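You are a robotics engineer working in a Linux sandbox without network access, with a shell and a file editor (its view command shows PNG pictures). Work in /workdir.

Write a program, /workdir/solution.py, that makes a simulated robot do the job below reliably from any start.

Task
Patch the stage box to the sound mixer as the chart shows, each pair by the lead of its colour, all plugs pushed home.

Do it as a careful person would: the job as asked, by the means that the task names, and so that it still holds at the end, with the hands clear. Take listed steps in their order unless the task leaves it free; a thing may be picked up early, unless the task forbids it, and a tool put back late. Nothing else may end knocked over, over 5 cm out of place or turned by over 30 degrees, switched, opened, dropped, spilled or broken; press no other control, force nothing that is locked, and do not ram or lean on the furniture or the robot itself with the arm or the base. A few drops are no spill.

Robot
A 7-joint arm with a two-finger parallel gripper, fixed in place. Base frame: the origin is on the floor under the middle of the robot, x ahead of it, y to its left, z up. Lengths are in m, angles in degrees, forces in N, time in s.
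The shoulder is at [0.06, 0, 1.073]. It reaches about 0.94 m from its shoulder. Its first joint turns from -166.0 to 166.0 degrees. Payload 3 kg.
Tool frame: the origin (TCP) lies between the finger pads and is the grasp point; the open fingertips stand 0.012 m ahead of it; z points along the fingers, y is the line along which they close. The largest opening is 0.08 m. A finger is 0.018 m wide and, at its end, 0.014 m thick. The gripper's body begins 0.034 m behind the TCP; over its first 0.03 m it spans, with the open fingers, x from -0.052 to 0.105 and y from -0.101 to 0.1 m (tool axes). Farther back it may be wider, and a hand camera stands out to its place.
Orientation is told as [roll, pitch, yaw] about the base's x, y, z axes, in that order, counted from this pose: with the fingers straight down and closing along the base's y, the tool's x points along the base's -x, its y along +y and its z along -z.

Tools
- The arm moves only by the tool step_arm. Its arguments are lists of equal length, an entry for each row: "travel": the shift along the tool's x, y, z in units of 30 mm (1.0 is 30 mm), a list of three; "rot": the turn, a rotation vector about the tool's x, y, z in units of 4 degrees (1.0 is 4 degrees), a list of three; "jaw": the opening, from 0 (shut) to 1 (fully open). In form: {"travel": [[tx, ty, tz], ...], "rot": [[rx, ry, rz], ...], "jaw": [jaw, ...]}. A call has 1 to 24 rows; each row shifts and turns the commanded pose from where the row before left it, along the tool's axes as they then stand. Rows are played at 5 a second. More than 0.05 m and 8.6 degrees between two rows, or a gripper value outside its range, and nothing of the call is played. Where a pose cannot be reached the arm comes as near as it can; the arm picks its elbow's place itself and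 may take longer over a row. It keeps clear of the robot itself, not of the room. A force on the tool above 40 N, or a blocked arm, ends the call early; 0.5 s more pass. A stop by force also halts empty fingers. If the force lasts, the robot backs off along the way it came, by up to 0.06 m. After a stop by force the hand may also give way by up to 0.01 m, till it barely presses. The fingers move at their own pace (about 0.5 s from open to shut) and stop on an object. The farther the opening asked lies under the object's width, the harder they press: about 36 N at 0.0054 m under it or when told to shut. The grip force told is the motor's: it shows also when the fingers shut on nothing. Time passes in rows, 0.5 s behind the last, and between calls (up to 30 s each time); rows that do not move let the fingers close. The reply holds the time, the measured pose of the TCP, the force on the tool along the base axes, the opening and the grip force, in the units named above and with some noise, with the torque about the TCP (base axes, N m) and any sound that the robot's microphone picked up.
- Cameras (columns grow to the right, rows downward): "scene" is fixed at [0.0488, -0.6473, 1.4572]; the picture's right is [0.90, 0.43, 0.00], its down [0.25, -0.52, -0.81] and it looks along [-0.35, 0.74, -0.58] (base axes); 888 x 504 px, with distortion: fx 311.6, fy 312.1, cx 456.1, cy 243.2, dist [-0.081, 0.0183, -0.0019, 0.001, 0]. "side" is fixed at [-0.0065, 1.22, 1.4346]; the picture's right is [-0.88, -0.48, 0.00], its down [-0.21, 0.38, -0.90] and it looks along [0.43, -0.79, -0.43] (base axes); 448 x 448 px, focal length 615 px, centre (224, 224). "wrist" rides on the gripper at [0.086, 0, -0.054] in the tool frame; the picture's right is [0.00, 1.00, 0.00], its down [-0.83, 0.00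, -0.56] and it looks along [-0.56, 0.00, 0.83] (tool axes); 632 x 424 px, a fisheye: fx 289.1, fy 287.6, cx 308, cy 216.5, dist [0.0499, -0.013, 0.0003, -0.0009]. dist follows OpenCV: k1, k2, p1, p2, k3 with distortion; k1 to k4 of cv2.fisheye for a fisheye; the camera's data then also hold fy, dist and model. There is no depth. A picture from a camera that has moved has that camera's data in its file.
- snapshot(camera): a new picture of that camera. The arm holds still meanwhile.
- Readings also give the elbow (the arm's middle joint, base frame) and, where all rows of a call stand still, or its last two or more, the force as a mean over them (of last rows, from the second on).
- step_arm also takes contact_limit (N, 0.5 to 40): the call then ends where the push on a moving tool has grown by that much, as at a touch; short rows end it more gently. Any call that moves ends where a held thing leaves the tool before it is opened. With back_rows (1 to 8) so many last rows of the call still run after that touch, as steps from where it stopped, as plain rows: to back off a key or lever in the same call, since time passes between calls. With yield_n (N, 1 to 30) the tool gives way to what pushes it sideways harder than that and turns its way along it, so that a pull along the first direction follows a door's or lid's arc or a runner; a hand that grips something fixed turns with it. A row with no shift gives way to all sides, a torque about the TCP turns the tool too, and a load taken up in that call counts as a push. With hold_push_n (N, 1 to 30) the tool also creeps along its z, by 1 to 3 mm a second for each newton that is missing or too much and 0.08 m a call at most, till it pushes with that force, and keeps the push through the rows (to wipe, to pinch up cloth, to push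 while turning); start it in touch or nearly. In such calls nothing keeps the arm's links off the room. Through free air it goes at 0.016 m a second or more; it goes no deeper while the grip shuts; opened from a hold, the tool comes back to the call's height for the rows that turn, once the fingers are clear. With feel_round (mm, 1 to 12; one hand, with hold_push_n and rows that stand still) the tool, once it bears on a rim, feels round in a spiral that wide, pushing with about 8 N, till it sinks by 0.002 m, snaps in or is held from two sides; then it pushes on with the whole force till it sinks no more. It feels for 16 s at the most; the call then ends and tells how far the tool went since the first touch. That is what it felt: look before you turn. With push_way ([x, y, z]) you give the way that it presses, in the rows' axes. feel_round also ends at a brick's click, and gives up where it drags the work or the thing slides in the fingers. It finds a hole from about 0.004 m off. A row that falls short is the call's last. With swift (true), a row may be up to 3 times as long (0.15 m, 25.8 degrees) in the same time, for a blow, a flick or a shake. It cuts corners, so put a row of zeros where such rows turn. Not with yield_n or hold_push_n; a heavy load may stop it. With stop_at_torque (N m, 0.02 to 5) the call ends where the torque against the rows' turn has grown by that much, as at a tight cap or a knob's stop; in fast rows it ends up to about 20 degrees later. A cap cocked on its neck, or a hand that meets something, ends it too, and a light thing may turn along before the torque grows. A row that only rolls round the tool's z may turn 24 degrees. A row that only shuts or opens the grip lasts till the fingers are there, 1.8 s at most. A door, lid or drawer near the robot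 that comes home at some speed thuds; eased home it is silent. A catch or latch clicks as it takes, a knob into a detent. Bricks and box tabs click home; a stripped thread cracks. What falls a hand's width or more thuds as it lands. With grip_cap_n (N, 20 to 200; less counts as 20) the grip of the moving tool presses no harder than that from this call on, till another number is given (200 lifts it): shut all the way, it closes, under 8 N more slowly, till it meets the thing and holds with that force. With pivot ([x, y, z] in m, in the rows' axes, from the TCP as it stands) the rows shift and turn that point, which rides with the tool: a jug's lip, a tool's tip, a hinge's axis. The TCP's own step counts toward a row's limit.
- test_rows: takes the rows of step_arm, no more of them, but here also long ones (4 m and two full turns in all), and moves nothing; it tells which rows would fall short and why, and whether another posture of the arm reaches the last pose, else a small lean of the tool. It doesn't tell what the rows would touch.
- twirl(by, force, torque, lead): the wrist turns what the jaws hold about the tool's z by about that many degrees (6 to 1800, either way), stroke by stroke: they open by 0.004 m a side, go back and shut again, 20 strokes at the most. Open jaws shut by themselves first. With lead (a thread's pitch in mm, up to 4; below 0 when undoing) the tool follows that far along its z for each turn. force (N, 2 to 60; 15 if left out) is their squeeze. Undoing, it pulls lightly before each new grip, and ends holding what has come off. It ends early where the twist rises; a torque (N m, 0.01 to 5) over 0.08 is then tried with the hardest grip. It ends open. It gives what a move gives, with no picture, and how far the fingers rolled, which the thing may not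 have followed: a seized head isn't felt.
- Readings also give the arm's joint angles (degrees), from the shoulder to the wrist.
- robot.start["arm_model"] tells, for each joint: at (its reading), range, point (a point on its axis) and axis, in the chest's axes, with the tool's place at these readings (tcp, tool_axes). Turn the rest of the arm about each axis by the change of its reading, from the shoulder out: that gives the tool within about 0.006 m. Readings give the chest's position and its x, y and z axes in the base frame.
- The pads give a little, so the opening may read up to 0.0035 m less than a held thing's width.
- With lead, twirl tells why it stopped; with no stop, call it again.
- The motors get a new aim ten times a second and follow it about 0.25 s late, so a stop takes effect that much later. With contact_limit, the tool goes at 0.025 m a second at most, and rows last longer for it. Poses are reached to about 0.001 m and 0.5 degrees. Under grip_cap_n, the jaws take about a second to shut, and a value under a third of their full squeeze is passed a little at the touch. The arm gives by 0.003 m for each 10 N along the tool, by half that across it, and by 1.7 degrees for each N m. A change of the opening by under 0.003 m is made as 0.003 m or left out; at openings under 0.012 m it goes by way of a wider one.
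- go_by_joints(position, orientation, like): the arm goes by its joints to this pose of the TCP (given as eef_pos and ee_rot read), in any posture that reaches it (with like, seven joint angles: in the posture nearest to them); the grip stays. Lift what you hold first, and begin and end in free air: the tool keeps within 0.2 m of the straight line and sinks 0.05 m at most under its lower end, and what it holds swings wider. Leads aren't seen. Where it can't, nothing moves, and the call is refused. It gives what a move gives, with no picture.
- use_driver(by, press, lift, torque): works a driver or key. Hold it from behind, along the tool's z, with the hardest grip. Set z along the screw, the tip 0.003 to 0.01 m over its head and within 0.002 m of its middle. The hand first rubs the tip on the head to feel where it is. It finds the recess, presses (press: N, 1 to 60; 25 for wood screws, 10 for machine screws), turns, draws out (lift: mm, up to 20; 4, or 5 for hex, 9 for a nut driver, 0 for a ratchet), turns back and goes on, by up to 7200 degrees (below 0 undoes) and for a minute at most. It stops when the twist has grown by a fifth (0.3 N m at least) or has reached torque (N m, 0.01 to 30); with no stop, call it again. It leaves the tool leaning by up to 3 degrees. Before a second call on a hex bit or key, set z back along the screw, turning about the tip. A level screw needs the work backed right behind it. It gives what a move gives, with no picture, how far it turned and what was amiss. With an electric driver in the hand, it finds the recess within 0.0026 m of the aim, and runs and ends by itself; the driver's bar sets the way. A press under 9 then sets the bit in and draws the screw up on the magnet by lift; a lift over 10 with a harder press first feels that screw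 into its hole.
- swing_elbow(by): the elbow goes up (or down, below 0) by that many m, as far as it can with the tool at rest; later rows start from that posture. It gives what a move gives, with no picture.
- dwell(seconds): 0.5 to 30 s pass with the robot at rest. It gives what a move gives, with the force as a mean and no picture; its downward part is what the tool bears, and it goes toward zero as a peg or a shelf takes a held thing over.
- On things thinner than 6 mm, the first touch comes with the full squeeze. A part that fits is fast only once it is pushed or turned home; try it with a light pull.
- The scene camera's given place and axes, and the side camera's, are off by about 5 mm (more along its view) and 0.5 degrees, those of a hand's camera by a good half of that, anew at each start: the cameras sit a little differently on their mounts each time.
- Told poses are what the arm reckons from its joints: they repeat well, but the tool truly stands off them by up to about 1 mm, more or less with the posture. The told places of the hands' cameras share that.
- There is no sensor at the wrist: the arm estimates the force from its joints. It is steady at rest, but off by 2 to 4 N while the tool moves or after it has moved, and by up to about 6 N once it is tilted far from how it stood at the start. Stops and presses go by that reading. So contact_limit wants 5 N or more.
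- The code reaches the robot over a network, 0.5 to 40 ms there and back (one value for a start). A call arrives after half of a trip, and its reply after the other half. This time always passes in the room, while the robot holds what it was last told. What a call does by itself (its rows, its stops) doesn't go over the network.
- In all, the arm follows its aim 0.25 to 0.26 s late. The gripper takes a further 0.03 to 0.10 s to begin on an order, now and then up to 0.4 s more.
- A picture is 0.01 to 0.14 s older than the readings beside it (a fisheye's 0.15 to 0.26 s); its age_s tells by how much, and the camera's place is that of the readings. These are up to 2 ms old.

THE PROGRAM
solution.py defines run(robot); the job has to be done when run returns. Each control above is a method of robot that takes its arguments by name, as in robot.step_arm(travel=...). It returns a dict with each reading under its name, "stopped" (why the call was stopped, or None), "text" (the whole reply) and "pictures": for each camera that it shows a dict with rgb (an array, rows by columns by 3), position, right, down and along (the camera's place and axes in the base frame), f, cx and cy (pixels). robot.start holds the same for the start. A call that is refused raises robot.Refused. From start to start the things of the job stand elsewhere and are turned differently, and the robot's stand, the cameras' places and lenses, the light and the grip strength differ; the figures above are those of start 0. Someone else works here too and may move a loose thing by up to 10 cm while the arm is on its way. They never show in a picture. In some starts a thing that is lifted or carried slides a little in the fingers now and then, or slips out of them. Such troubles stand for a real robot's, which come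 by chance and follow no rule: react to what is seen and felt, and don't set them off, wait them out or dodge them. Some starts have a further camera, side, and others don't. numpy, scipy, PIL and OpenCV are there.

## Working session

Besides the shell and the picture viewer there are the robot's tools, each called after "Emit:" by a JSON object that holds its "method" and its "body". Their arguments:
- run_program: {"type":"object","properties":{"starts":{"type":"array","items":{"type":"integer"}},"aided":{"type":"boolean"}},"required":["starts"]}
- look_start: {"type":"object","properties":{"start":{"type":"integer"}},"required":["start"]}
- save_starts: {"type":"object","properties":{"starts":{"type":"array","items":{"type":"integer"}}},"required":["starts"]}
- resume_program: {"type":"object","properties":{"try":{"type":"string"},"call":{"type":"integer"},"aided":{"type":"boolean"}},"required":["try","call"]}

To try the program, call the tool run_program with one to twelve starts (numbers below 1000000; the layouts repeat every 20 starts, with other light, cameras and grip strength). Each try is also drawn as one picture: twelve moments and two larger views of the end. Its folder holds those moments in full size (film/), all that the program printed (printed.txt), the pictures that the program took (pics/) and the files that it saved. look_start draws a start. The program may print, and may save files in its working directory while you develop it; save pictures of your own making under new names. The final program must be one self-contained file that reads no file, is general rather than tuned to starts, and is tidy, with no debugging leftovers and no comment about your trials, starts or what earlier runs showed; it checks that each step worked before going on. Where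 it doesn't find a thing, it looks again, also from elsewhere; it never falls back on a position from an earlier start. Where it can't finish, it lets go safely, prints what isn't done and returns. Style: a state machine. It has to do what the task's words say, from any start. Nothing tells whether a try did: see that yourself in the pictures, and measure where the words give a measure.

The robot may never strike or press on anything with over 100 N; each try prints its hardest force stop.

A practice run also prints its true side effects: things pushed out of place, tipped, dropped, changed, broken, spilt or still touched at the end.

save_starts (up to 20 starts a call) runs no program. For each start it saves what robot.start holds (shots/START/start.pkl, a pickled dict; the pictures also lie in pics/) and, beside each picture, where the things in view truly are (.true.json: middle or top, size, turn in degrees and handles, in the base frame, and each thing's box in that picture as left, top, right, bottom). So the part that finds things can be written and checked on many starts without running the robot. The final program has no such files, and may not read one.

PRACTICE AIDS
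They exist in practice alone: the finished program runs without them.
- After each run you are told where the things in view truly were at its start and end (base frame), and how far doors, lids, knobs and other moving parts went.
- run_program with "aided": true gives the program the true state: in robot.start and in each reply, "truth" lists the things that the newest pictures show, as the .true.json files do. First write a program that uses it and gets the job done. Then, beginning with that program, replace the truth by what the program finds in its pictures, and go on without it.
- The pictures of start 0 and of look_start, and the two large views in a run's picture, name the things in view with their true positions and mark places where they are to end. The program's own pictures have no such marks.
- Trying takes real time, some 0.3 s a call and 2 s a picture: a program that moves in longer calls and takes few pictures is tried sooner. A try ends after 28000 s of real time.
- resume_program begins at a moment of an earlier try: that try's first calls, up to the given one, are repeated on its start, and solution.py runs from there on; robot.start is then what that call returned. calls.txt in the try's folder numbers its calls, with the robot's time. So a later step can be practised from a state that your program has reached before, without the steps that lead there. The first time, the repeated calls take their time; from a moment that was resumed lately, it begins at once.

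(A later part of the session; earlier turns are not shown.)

Emit:
{"method": "run_program", "body": {"starts": [3,2,4,0], "aided": true}}

```text
start 3: the program ran to its end; ended at 1007 s after 752 calls; force stops 0; side effects: none; picture: runs/010_start3/film.png
truly, at the start (base frame, m): red lead middle [0.422, 0.549, 0.743]; red plug middle [0.224, 0.761, 0.747], turned -137.0 degrees; red plug middle [0.621, 0.339, 0.747], turned 44.0 degrees; yellow lead middle [0.416, 0.385, 0.743]; yellow plug middle [0.204, 0.583, 0.747], turned -135.0 degrees; yellow plug middle [0.628, 0.188, 0.747], turned 51.0 degrees; green lead middle [0.459, 0.566, 0.743]; green plug middle [0.258, 0.775, 0.747], turned -137.0 degrees; green plug middle [0.661, 0.358, 0.747], turned 45.0 degrees; blue lead middle [0.475, 0.431, 0.744]; blue plug middle [0.255, 0.62, 0.747], turned 44.0 degrees; blue plug middle [0.689, 0.236, 0.747], turned -132.0 degrees; white lead middle [0.539, 0.449, 0.743]; white plug middle [0.339, 0.659, 0.747], turned 53.0 degrees; white plug middle [0.74, 0.24, 0.747], turned 56.0 degrees; orange lead middle [0.387, 0.49, 0.743]
truly, at the end (base frame, m): red lead middle [0.387, 0.513, 0.757]; red plug middle [0.369, 0.719, 0.78], turned -32.0 degrees; red plug middle [0.6, 0.472, 0.78], turned 137.0 degrees; yellow lead middle [0.425, 0.354, 0.659]; yellow plug middle [0.388, 0.316, 0.401], turned 50.0 degrees; yellow plug middle [0.572, 0.5, 0.78], turned -121.0 degrees; green lead middle [0.456, 0.45, 0.756]; green plug middle [0.435, 0.674, 0.78], turned 143.0 degrees; green plug middle [0.655, 0.413, 0.78], turned -48.0 degrees; blue lead middle [0.484, 0.422, 0.759]; blue plug middle [0.467, 0.651, 0.78], turned 145.0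 degrees; blue plug middle [0.682, 0.384, 0.78], turned 135.0 degrees; white lead middle [0.48, 0.415, 0.758]; white plug middle [0.5, 0.628, 0.78], turned -31.0 degrees; white plug middle [0.627, 0.442, 0.78], turned -48.0 degrees; orange lead middle [0.509, 0.4, 0.76]
Not done: the yellow lead is not home in the stage box.
piy1 pio0 mor1 pir1 mow0 piw0 piw1 pib0 mog0 pig0 mog1 mog1 pig1 piy0! piy0! mob1 pib1 pir0 pio1 moy0 moy0 moy0 moy0 moy0 moy0 | pics 165 calls 752 cpu 70

start 2: the program ran to its end; ended at 274 s after 272 calls; force stops 0; side effects: none; picture: runs/010_start2/film.png
truly, at the start (base frame, m): red lead middle [0.372, 0.528, 0.743]; red plug middle [0.174, 0.74, 0.747], turned -137.0 degrees; red plug middle [0.571, 0.318, 0.747], turned 44.0 degrees; yellow lead middle [0.401, 0.326, 0.744]; yellow plug middle [0.211, 0.542, 0.747], turned -125.0 degrees; yellow plug middle [0.607, 0.13, 0.747], turned 58.0 degrees; green lead middle [0.485, 0.492, 0.743]; green plug middle [0.28, 0.697, 0.747], turned -135.0 degrees; green plug middle [0.692, 0.289, 0.747], turned 46.0 degrees; blue lead middle [0.468, 0.336, 0.743]; blue plug middle [0.271, 0.549, 0.747], turned 51.0 degrees; blue plug middle [0.666, 0.124, 0.747], turned -139.0 degrees; white lead middle [0.549, 0.391, 0.743]; white plug middle [0.336, 0.587, 0.747], turned 56.0 degrees; white plug middle [0.763, 0.195, 0.747], turned 60.0 degrees; orange lead middle [0.331, 0.419, 0.743]
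truly, at the end (base frame, m): red lead middle [0.372, 0.528, 0.743]; red plug middle [0.174, 0.74, 0.747], turned -137.0 degrees; red plug middle [0.571, 0.318, 0.747], turned 44.0 degrees; yellow lead middle [0.401, 0.326, 0.744]; yellow plug middle [0.211, 0.542, 0.747], turned -125.0 degrees; yellow plug middle [0.607, 0.13, 0.747], turned 58.0 degrees; green lead middle [0.485, 0.492, 0.743]; green plug middle [0.28, 0.697, 0.747], turned -135.0 degrees; green plug middle [0.692, 0.289, 0.747], turned 46.0 degrees; blue lead middle [0.468, 0.336, 0.743]; blue plug middle [0.271, 0.549, 0.747], turned 51.0 degrees; blue plug middle [0.666, 0.124, 0.747], turned -139.0 degrees; white lead middle [0.549, 0.391, 0.743]; white plug middle [0.336, 0.587, 0.747], turned 56.0 degrees; white plug middle [0.763, 0.195, 0.747], turned 60.0 degrees; orange lead middle [0.331, 0.419, 0.743]
Not done: no lead is plugged in, as the boxes or the chart could not be made out.
 | pics 84 calls 272 cpu 19

start 4: the program ran to its end; ended at 236 s after 226 calls; force stops 0; side effects: none; picture: runs/010_start4/film.png
truly, at the start (base frame, m): red lead middle [0.346, 0.512, 0.743]; red plug middle [0.137, 0.712, 0.747], turned -134.0 degrees; red plug middle [0.557, 0.312, 0.747], turned 47.0 degrees; yellow lead middle [0.43, 0.303, 0.743]; yellow plug middle [0.225, 0.509, 0.747], turned -137.0 degrees; yellow plug middle [0.635, 0.099, 0.747], turned 47.0 degrees; green lead middle [0.399, 0.579, 0.743]; green plug middle [0.23, 0.808, 0.747], turned 26.0 degrees; green plug middle [0.594, 0.365, 0.747], turned -143.0 degrees; blue lead middle [0.427, 0.417, 0.743]; blue plug middle [0.218, 0.618, 0.747], turned 55.0 degrees; blue plug middle [0.636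, 0.216, 0.747], turned -136.0 degrees; white lead middle [0.484, 0.472, 0.743]; white plug middle [0.257, 0.652, 0.747], turned 59.0 degrees; white plug middle [0.711, 0.292, 0.747], turned -139.0 degrees; orange lead middle [0.273, 0.504, 0.743]
truly, at the end (base frame, m): red lead middle [0.346, 0.512, 0.743]; red plug middle [0.137, 0.712, 0.747], turned -134.0 degrees; red plug middle [0.557, 0.312, 0.747], turned 47.0 degrees; yellow lead middle [0.43, 0.303, 0.743]; yellow plug middle [0.225, 0.509, 0.747], turned -137.0 degrees; yellow plug middle [0.635, 0.099, 0.747], turned 47.0 degrees; green lead middle [0.399, 0.579, 0.743]; green plug middle [0.23, 0.808, 0.747], turned 26.0 degrees; green plug middle [0.594, 0.365, 0.747], turned -143.0 degrees; blue lead middle [0.427, 0.417, 0.743]; blue plug middle [0.218, 0.618, 0.747], turned 55.0 degrees; blue plug middle [0.636, 0.216, 0.747], turned -136.0 degrees; white lead middle [0.484, 0.472, 0.743]; white plug middle [0.257, 0.652, 0.747], turned 59.0 degrees; white plug middle [0.711, 0.292, 0.747], turned -139.0 degrees; orange lead middle [0.273, 0.504, 0.743]
Not done: no lead is plugged in, as the boxes or the chart could not be made out.
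 | pics 69 calls 226 cpu 14

start 0: the program ran to its end; ended at 1192 s after 951 calls; force stops 1, the hardest at 40 N; side effects: none; picture: runs/010_start0/film.png
truly, at the start (base frame, m): red lead middle [0.538, 0.246, 0.743]; red plug middle [0.546, 0.536, 0.747], turned 178.0 degrees; red plug middle [0.531, -0.044, 0.747], turned -2.0 degrees; yellow lead middle [0.421, 0.11, 0.743]; yellow plug middle [0.43, 0.4, 0.747], turned 176.0 degrees; yellow plug middle [0.412, -0.18, 0.747], turned 2.0 degrees; green lead middle [0.611, 0.271, 0.743]; green plug middle [0.619, 0.561, 0.747], turned 177.0 degrees; green plug middle [0.617, -0.018, 0.747], turned 5.0 degrees; blue lead middle [0.468, 0.087, 0.744]; blue plug middle [0.481, 0.376, 0.747], turned 0.0 degrees; blue plug middle [0.459, -0.202, 0.747], turned -177.0 degrees; white lead middle [0.583, 0.093, 0.743]; white plug middle [0.604, 0.382, 0.747], turned -3.0 degrees; white plug middle [0.558, -0.196, 0.747], turned 175.0 degrees; orange lead middle [0.461, 0.205, 0.744]
truly, at the end (base frame, m): red lead middle [0.524, 0.255, 0.75]; red plug middle [0.544, 0.532, 0.747], turned 20.0 degrees; red plug middle [0.634, 0.081, 0.78], turned 93.0 degrees; yellow lead middle [0.509, 0.221, 0.76]; yellow plug middle [0.634, 0.392, 0.78], turned -83.0 degrees; yellow plug middle [0.633, 0.121, 0.78], turned 104.0 degrees; green lead middle [0.541, 0.19, 0.749]; green plug middle [0.609, 0.46, 0.747], turned -19.0 degrees; green plug middle [0.635, 0.001, 0.78], turned 96.0 degrees; blue lead middle [0.518, 0.114, 0.757]; blue plug middle [0.642, 0.312, 0.78], turned -82.0 degrees; blue plug middle [0.636, -0.039, 0.78], turned -92.0 degrees; white lead middle [0.559, 0.116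, 0.755]; white plug middle [0.646, 0.272, 0.78], turned -82.0 degrees; white plug middle [0.634, 0.041, 0.78], turned -89.0 degrees; orange lead middle [0.509, 0.12, 0.754]
Not done: the green lead is not home in the stage box.
Not done: the orange lead is not home in the mixer.
Not done: the red lead is not home in the stage box.
piy1 pib0 moo0 moo0 pir1 mow0 piw0 mog1 piw1 mog0 mog0 moo1 pig1 prg1 prg1 piy0 pib1 mog0 mog0 mog0 pir0! pir0! moo1 pio1! pio1! pio0 mor0 mor0 moo1 moo1 mog0 moo1 moo1 mor0 mor0 mog0 mog0 mor0 mor0 moo1 pio1! puo1 | pics 183 calls 951 cpu 66
```

```bash
cd /workdir && wc -l src/*.py && ls runs
```

```text
  276 src/a_head.py
  195 src/b_boxes.py
  105 src/c_chart.py
  205 src/d_plugs.py
  123 src/e_arm.py
  190 src/f_room.py
  442 src/g_job.py
   80 src/z_debug.py
 1616 total
002_start0
003_start0
004_start0
004_start1
004_start2
004_start3
004_start4
004_start5
004_start6
004_start7
004_start8
004_start9
005_start10
005_start13
005_start14
005_start15
005_start17
005_start18
005_start19
005_start3
005_start4
005_start6
005_start7
005_start8
006_start0
007_start3
008_start3
009_start3
010_start0
010_start2
010_start3
010_start4
```

```bash
cd /workdir && cat src/a_head.py src/b_boxes.py
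```

```text
"""Patch the stage box to the sound mixer as the chart shows.

The hand camera finds the two rows of sockets and reads the chart against the
labels on the boxes.  Then one plug after the other is picked up, measured in
the fingers and pushed home.  A plug that the hand cannot take from the side is
first pinched by the ends of its barrel and laid down where there is room.

Lengths are in metres and angles in degrees.
"""
import itertools
from collections import Counter
from dataclasses import dataclass
from functools import cached_property, lru_cache

import cv2
import numpy as np
from scipy.optimize import least_squares, linear_sum_assignment
from scipy.spatial.transform import Rotation

UP = np.array([0.0, 0.0, 1.0])

# A plug, measured along its axis from the middle of its barrel.
BARREL_HALF, BARREL_RADIUS = 0.0152, 0.007
PIN_END, PIN_RADIUS = 0.045, 0.0032
BOOT_END, BOOT_MIDDLE = -0.025, -0.0205
CORD_RADIUS, CORD_LENGTH = 0.0025, 0.51
HUES = {"red": 357.0, "orange": 26.0, "yellow": 51.0, "green": 134.0, "blue": 217.0}
COLOURS = (*HUES, "white")

# A box and its row of sockets.
SOCKETS, SOCKET_PITCH, SOCKET_HEIGHT = 6, 0.04, 0.04
RING_RADIUS, HOLE_RADIUS, LABEL_RISE = 0.0086, 0.004, 0.022
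HOME_DEPTH = 0.032                          # of a pin's tip behind the ring
BOX_LENGTH, BOX_DEPTH, BOX_HEIGHT = 0.26, 0.12, 0.076
USUAL_TABLE_HEIGHT = 0.75

# The arm and the hand.
WRIST_TO_TCP, WRIST_OFFSET, LONGEST_STRETCH = 0.207, 0.088, 0.708
YAW_RANGE = (-108, 198)
FINGERTIP, FINGER_HALF_WIDTH, FULL_OPENING = 0.012, 0.009, 0.08

# How the hand works.
DEEP_GRIP = 0.0048                          # the fingertips' depth under a plug's axis
PINCH_RISE, PINCH_OPENING = 0.004, 0.044    # their height over it, and their gap, for a pinch
SPARE = 0.002                               # room for the error of a plug's place in a scan
HOVER, CARRY_HEIGHT, TRAVEL_HEIGHT = 0.045, 0.1, 0.135


# --------------------------------------------------------------------------
# Geometry
# --------------------------------------------------------------------------

def unit(v):
    v = np.asarray(v, float)
    return v / (np.linalg.norm(v, axis=-1, keepdims=True) + 1e-12)


def heading(yaw):
    """The level unit vector at this yaw."""
    return np.array([np.cos(np.radians(yaw)), np.sin(np.radians(yaw)), 0.0])


def yaw_of(v):
    return float(np.degrees(np.arctan2(v[1], v[0])))


def wrap(angle):
    return (angle + 180.0) % 360.0 - 180.0


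def flat_distance(a, b):
    return float(np.linalg.norm((np.asarray(a) - b)[:2]))


def tool_axes(yaw, lean=0.0, roll=0.0):
    """Tool axes with the camera facing `yaw` and the fingers leaning that way by `lean`."""
    turn = Rotation.from_euler("xyz", [roll, -lean, yaw], degrees=True)
    return turn.as_matrix() @ np.diag([-1.0, 1.0, -1.0])


def measured_pose(reading):
    turn = Rotation.from_euler("xyz", reading["ee_rot"], degrees=True)
    return np.array(reading["eef_pos"], float), turn.as_matrix() @ tool_axes(0)


def hand_parts(opening):
    """The hand as blocks, each with its limits along the tool's x, y and z."""
    half = opening / 2
    parts = [((-0.052, -0.02), (-0.017, 0.017), (-0.09, -0.044)),
             ((0.06, 0.1), (-0.014, 0.014), (-0.075, -0.048))]
    for side in (-1, 1):
        parts.append(((-0.0095, 0.0095), (side * half, side * (half + 0.0135)), (-0.011, FINGERTIP)))
        parts.append(((-0.011, 0.011), (side * (half + 0.005), side * (half + 0.022)), (-0.034, -0.009)))
        for y in np.arange(0, 0.1, 0.025):
            parts.append(((-0.019, 0.019), (side * y, side * (y + 0.026)), (-0.07, -0.034)))
    return parts


def grid(*axes):
    """All combinations of the given values, one in each row."""
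    return np.stack(np.meshgrid(*axes, indexing="ij"), -1).reshape(-1, len(axes))


# --------------------------------------------------------------------------
# Pictures
# --------------------------------------------------------------------------

class View:
    """A fisheye picture of the hand camera, with the camera's place."""

    def __init__(self, picture, reading, mount_error=np.zeros(6)):
        self.rgb = np.ascontiguousarray(picture["rgb"])
        self.tool_position, self.tool_axes = measured_pose(reading)
        self.opening = reading["opening"]
        self.focal = np.array([picture["f"], picture["fy"]], float)
        self.middle = np.array([picture["cx"], picture["cy"]], float)
        self.dist = np.asarray(picture["dist"], float)
        self.told_position = np.asarray(picture["position"], float)
        told_axes = np.column_stack([picture["right"], picture["down"], picture["along"]])
        self.told_axes = Rotation.from_matrix(told_axes).as_matrix()
        self.correct(mount_error)

    def correct(self, mount_error):
        """Allow for the camera's shift and turn on its mount, given in its own axes."""
        self.position = self.told_position + self.told_axes @ mount_error[:3]
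        self.axes = self.told_axes @ Rotation.from_rotvec(mount_error[3:]).as_matrix()

    def _stretch(self, angle):
        square, k = angle * angle, self.dist
        return 1 + square * (k[0] + square * (k[1] + square * (k[2] + square * k[3])))

    def project(self, points):
        local = (np.asarray(points, float) - self.position) @ self.axes
        radius = np.hypot(local[..., 0], local[..., 1]) + 1e-12
        angle = np.arctan2(radius, local[..., 2])
        scale = angle * self._stretch(angle) / radius
        return self.middle + self.focal * local[..., :2] * scale[..., None]

    def rays(self, pixels):
        plane = (np.asarray(pixels, float) - self.middle) / self.focal
        radius = np.linalg.norm(plane, axis=-1, keepdims=True) + 1e-12
        angle = radius
        for _ in range(8):
            angle = radius / self._stretch(angle)
        return np.concatenate([plane / radius * np.sin(angle), np.cos(angle)], -1) @ self.axes.T

    def hit(self, pixels, point, normal):
        """Where the rays of these pixels meet a plane."""
        rays = self.rays(pixels)
        length = ((point - self.position) @ normal) / (rays @ normal)
        return self.position + rays * length[..., None]

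    def shows(self, pixels):
        """Which pixels lie within the picture and the lens's circle."""
        height, width = self.rgb.shape[:2]
        inside = ((pixels > 2) & (pixels < [width - 3, height - 3])).all(-1)
        return inside & (np.linalg.norm(pixels - self.middle, axis=-1) < 0.475 * width)

    def cover(self, solids):
        """A mask of the pixels that convex solids cover, each given by points on it."""
        mask = np.zeros(self.rgb.shape[:2], np.float32)
        for points in solids:
            outline = cv2.convexHull(np.round(self.project(points) * 16).astype(np.int32))
            cv2.fillConvexPoly(mask, outline, 1.0, shift=4)
        return mask

    @cached_property
    def hand(self):
        """A mask of the pixels that the hand itself covers."""
        return self.cover(self.tool_position + grid(*part) @ self.tool_axes.T
                          for part in hand_parts(self.opening) if part[0][1] < 0.05)

    @cached_property
    def fingers(self):
        """Like `hand`, but a little smaller, so that the flanks of a held plug lie outside it."""
        return cv2.erode(self.hand, np.ones((1, 11)))

    @cached_property
    def tones(self):
        return blur(self.rgb.astype(np.float32), 0.6)

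    @cached_property
    def light(self):
        """The brightness round each pixel, against which its edges are weighed."""
        return blur(grey(self.rgb), 4.0) + 25

    @cached_property
    def shares(self):
        return colour_shares(blur(self.rgb, 0.6), white_of(self.rgb))


def sample(image, pixels):
    """An image's values at any array of pixel places."""
    count = pixels[..., 0].size
    flat = np.zeros((-(-count // 1024) * 1024, 2), np.float32)
    flat[:count] = pixels.reshape(-1, 2)
    values = cv2.remap(image, flat.reshape(-1, 1024, 2), None, cv2.INTER_LINEAR,
                       borderMode=cv2.BORDER_REPLICATE)
    return values.reshape(len(flat), -1)[:count].reshape(pixels.shape[:-1] + image.shape[2:])


class Sheet:
    """A rectangle in the room, cut into square cells, onto which views are redrawn."""

    def __init__(self, centre, right, down, width, height, cell):
        self.right, self.down, self.cell = right, down, cell
        columns, rows = int(round(width / cell)) + 1, int(round(height / cell)) + 1
        self.corner = centre - (right * (columns - 1) + down * (rows - 1)) * cell / 2
        self.points = self.point(*np.meshgrid(np.arange(columns), np.arange(rows)))

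    def point(self, column, row):
        return self.corner + self.cell * (np.multiply.outer(column, self.right)
                                          + np.multiply.outer(row, self.down))

    def cells(self, points):
        offset = (np.asarray(points) - self.corner) / self.cell
        return np.stack([offset @ self.right, offset @ self.down], -1)

    def draw(self, view, image=None):
        """The view (or an image made of it) on this sheet, and which cells it covers."""
        pixels = view.project(self.points)
        image = view.rgb if image is None else image
        return sample(image.astype(np.float32), pixels), view.shows(pixels)


def grey(rgb):
    return rgb.astype(np.float32).mean(-1)


def blur(image, sigma):
    return cv2.GaussianBlur(image, (0, 0), sigma)


def disc(radius):
    size = 2 * int(round(radius)) + 1
    return cv2.getStructuringElement(cv2.MORPH_ELLIPSE, (size, size))


def peaks(score, floor, spacing):
    """Local maxima above a floor as (column, row, value), the best first."""
    top = (score >= cv2.dilate(score, disc(spacing))) & (score > floor)
    rows, columns = np.nonzero(top)
    return sorted(zip(columns, rows, score[rows, columns]), key=lambda peak: -peak[2])


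def summit(score):
    """The highest point of a score map, to a fraction of a cell, and its value."""
    row, column = np.unravel_index(np.argmax(score), score.shape)
    place = np.array([column, row], float)
    if 0 < row < score.shape[0] - 1 and 0 < column < score.shape[1] - 1:
        for k, (a, b, c) in enumerate((score[row, column - 1:column + 2], score[row - 1:row + 2, column])):
            place[k] += 0.5 * (a - c) / min(a - 2 * b + c, -1e-9)
    return place, float(score[row, column])


def colour_shares(rgb, white, palest=0.22):
    """For each hue of the leads, how surely (0 to 1) each pixel has it."""
    balanced = np.clip(rgb.astype(np.float32) / 255 * (white.mean() / white), 0, 1).astype(np.float32)
    hue, saturation, value = np.moveaxis(cv2.cvtColor(balanced, cv2.COLOR_RGB2HSV), -1, 0)
    vivid = np.clip((saturation - palest) / 0.2, 0, 1) * np.clip((saturation * value - 0.04) / 0.04, 0, 1)
    bounds = {"red": (335, 372), "orange": (12, 41), "yellow": (41, 75), "green": (95, 170), "blue": (198, 232)}
    shares = {}
    for colour, (low, high) in bounds.items():
        inside = (high - low) / 2 - np.abs(wrap(hue - (low + high) / 2))
        shares[colour] = (vivid * np.clip(0.5 + inside / 6, 0, 1)).astype(np.float32)
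    return shares


def white_of(rgb):
    """The colour that grey things have in this picture."""
    pixels = rgb[::4, ::4].reshape(-1, 3).astype(np.float32)
    high, low = pixels.max(1), pixels.min(1)
    pale = pixels[(high < 250) & (low > 0.7 * high) & (high > np.percentile(high, 35))]
    return np.median(pale, 0) if len(pale) > 100 else np.ones(3, np.float32)


# --------------------------------------------------------------------------
# The boxes
# --------------------------------------------------------------------------

@dataclass
class Box:
    """A box, placed by the middle of its row of sockets and the way that plugs go in."""
    middle: np.ndarray
    yaw: float

    @property
    def inward(self):
        return heading(self.yaw)

    @property
    def right(self):
        return heading(self.yaw - 90)

    def socket(self, index):
        return self.middle + np.multiply.outer((np.asarray(index) - (SOCKETS - 1) / 2) * SOCKET_PITCH, self.right)

    def local(self, points):
        """Points as (to the right, in front of the face, above the table)."""
        offset = np.asarray(points) - self.middle
        return np.stack([offset @ self.right, -offset @ self.inward, offset[..., 2] + SOCKET_HEIGHT], -1)

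    def distance(self, points):
        """How far points are from the box."""
        middle = np.array([0, -BOX_DEPTH / 2, 0])
        half = np.array([BOX_LENGTH / 2, BOX_DEPTH / 2, BOX_HEIGHT])
        return np.linalg.norm(np.maximum(np.abs(self.local(points) - middle) - half, 0), axis=-1)


def between(boxes):
    """The line through both rows of sockets, as one box."""
    across = boxes[1].middle - boxes[0].middle
    yaw = yaw_of(across) + 90 * np.sign(across @ boxes[0].right)
    return Box((boxes[0].middle + boxes[1].middle) / 2, wrap(yaw))


def glimpse_stage_box(view, shoulder):
    """A rough place for the stage box: the largest blue patch of a box's size within reach."""
    blue = colour_shares(blur(view.rgb, 1.0), white_of(view.rgb))["blue"]
    centre = np.array([shoulder[0], shoulder[1], USUAL_TABLE_HEIGHT + BOX_HEIGHT / 2])
    sheet = Sheet(centre, heading(-90), heading(180), 2.1, 2.1, 0.005)
    share, covered = sheet.draw(view, blue)
    mask = ((share > 0.5) & covered).astype(np.uint8)
    mask = cv2.morphologyEx(cv2.morphologyEx(mask, cv2.MORPH_OPEN, disc(2)), cv2.MORPH_CLOSE, disc(5))
    outlines = cv2.findContours(mask, cv2.RETR_EXTERNAL, cv2.CHAIN_APPROX_SIMPLE)[0]
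    for outline in sorted(outlines, key=cv2.contourArea, reverse=True):
        corners = sheet.point(*cv2.boxPoints(cv2.minAreaRect(outline)).T)
        short, long = sorted((corners[1] - corners[0], corners[2] - corners[1]), key=np.linalg.norm)
        if 0.17 < np.linalg.norm(long) < 0.42 and 0.07 < np.linalg.norm(short) < 0.26:
            inward = unit(np.cross(UP, long))
            inward *= np.sign(inward @ (corners.mean(0) - centre))
            return Box(corners.mean(0) - inward * np.linalg.norm(short) * 0.4, yaw_of(inward))
    return None


def ring_pattern(cell, scale=1.0):
    """A socket as it looks from the front: a dark hole in a light ring on a darker face."""
    half = int(round(1.3 * RING_RADIUS * scale / cell))
    radius = np.hypot(*np.mgrid[-half:half + 1, -half:half + 1]) * cell / scale
    ring = np.clip((RING_RADIUS - radius) / cell + 0.5, 0, 1) * np.clip((radius - HOLE_RADIUS) / cell + 0.5, 0, 1)
    return blur(ring.astype(np.float32), 0.0005 / cell)


def match_row(view, near):
    """The row of sockets in a view, given a box that stands roughly where it is."""
    sheet = Sheet(near.middle, near.right, -UP, 0.7, 0.3, 0.001)
    image, covered = sheet.draw(view, grey(view.rgb))
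    score = np.zeros(image.shape, np.float32)
    for scale in (0.7, 0.83, 1.0, 1.2, 1.45):
        pattern = ring_pattern(sheet.cell, scale)
        half = len(pattern) // 2
        inner = score[half:-half, half:-half]
        np.maximum(inner, cv2.matchTemplate(image, pattern, cv2.TM_CCOEFF_NORMED), out=inner)
    found = peaks(score * covered, 0.68, 8)[:24]
    pixels = np.array([view.project(sheet.point(column, row)) for column, row, _ in found])
    rows = []
    for first, last in itertools.permutations(pixels, 2):
        rays = view.rays([first, last])
        if rays[:, 2].max() > -0.1:
            continue
        ends = rays / -rays[:, 2:]
        ends = view.position + ends * (SOCKETS - 1) * SOCKET_PITCH / np.linalg.norm(ends[1] - ends[0])
        box = Box(ends.mean(0), yaw_of(ends[1] - ends[0]) + 90)
        expected = view.project(box.socket(np.arange(SOCKETS)))
        miss = np.linalg.norm(expected[:, None] - pixels, axis=-1).min(1)
        if miss.max() < 2.0 and abs(wrap(box.yaw - near.yaw)) < 45 and np.linalg.norm(box.middle - near.middle) < 0.16:
            rows.append((miss.max(), box))
    return min(rows, key=lambda row: row[0])[1] if rows else None


def find_row(view, near):
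    """As `match_row`, but bearing a wrong guess at the box's yaw and distance."""
    rows = (match_row(view, Box(near.middle + shift * near.inward, near.yaw + turn))
            for turn in (0, -14, 14, -28, 28) for shift in (0, -0.05, 0.05))
    return next((row for row in rows if row is not None), None)


def locate_ring(view, box, centre, search=0.005, hidden=None):
    """The pixel of a socket's middle, if its ring shows near `centre`.

    `hidden` tells which pixels of the view something else covers.
    """
    cell = 0.0004
    pattern = ring_pattern(cell)
    size = (len(pattern) - 1) * cell + 2 * search
    sheet = Sheet(centre, box.right, -UP, size, size, cell)
    image, covered = sheet.draw(view, grey(view.rgb))
    if hidden is not None:
        covered &= sheet.draw(view, hidden)[0] < 0.5
    weight = covered.astype(np.float32)
    ones = np.ones_like(pattern)

    def total(picture, kernel):
        return cv2.matchTemplate(picture * weight, kernel, cv2.TM_CCORR).astype(float)

    image = (image - image.mean()) / 255
    count = total(weight, ones) + 1e-6
    sum_image, sum_pattern = total(image, ones), total(weight, pattern)
    spread = (total(image ** 2, ones) - sum_image ** 2 / count) * (total(weight, pattern ** 2) - sum_pattern ** 2 / count)
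    score = (total(image, pattern) - sum_image * sum_pattern / count) / np.sqrt(np.maximum(spread, 1e-3))
    place, value = summit(score * (count > 0.35 * pattern.size))
    if value < 0.75 or place.min() < 1 or place.max() > len(score) - 2:
        return None
    return view.project(sheet.point(*(place + len(pattern) // 2)))


def faces_camera(view, box, centre):
    """Whether a socket is seen from near enough and squarely enough to be measured."""
    sight = centre - view.position
    return np.linalg.norm(sight) < 0.36 and unit(sight) @ box.inward > 0.5


def calibrate(views, boxes, mount_error, search):
    """Fit the boxes' places and the camera's error on its mount to the rings in all views.

    Returns the boxes, the mount error and the typical miss in pixels.
    """
    sightings = []
    for view in views:
        view.correct(mount_error)
        for b, box in enumerate(boxes):
            for index in range(SOCKETS):
                if faces_camera(view, box, box.socket(index)):
                    pixel = locate_ring(view, box, box.socket(index), search)
                    if pixel is not None:
                        sightings.append((view, b, index, pixel))

    def unpack(x):
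        return [Box(np.array([*x[7 + 3 * b:9 + 3 * b], x[6]]), x[9 + 3 * b]) for b in range(len(boxes))]

    def misses(x):
        fitted = unpack(x)
        for view in views:
            view.correct(x[:6])
        miss = [view.project(fitted[b].socket(index)) - pixel for view, b, index, pixel in sightings]
        return np.concatenate([*miss, x[:3] / 0.003, x[3:6] / np.radians(0.3)])

    start = np.concatenate([mount_error, [boxes[0].middle[2]], *([*box.middle[:2], box.yaw] for box in boxes)])
    fit = least_squares(misses, start, loss="soft_l1", f_scale=0.5, x_scale="jac")
    miss = misses(fit.x)[:-6]
    enough = all(sum(s[1] == b for s in sightings) >= 2 * SOCKETS for b in range(len(boxes)))
    return unpack(fit.x), fit.x[:6], float(np.median(np.abs(miss))) if enough else np.inf


def top_marks(view, box, margin=0.0):
    """The print and the knobs on a box's top, as seen from straight above."""
    centre = box.middle + BOX_DEPTH / 2 * box.inward + (BOX_HEIGHT - SOCKET_HEIGHT) * UP
    sheet = Sheet(centre, box.right, -box.inward, BOX_LENGTH - 0.01 + 2 * margin, BOX_DEPTH - 0.01 + 2 * margin, 0.001)
    image, covered = sheet.draw(view, np.log(grey(view.rgb) + 25))
    seen = cv2.erode((covered & (sheet.draw(view, view.hand)[0] < 0.5)).astype(np.uint8), disc(5))
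    return (blur(image, 1.0) - blur(image, 4.0)) * seen


def track_box(view, box, marks):
    """Where a box stands now, by the marks on its top, or None if they don't show."""
    def search(box, margin, turns):
        results = []
        for turn in turns:
            turned = Box(box.middle, box.yaw + turn)
            place, value = summit(cv2.matchTemplate(top_marks(view, turned, margin), marks, cv2.TM_CCORR_NORMED))
            shift = place * 0.001 - margin
            results.append((value, Box(box.middle + shift @ [turned.right, -turned.inward], turned.yaw)))
        return max(results, key=lambda result: result[0])

    value, found = search(box, 0.015, np.arange(-4, 4.1, 1))
    if value < 0.6:
        found = search(box, 0.12, np.arange(-36, 37, 2))[1]
    value, found = search(found, 0.005, np.arange(-1, 1.1, 0.125))
    return found if value > 0.5 else None
```

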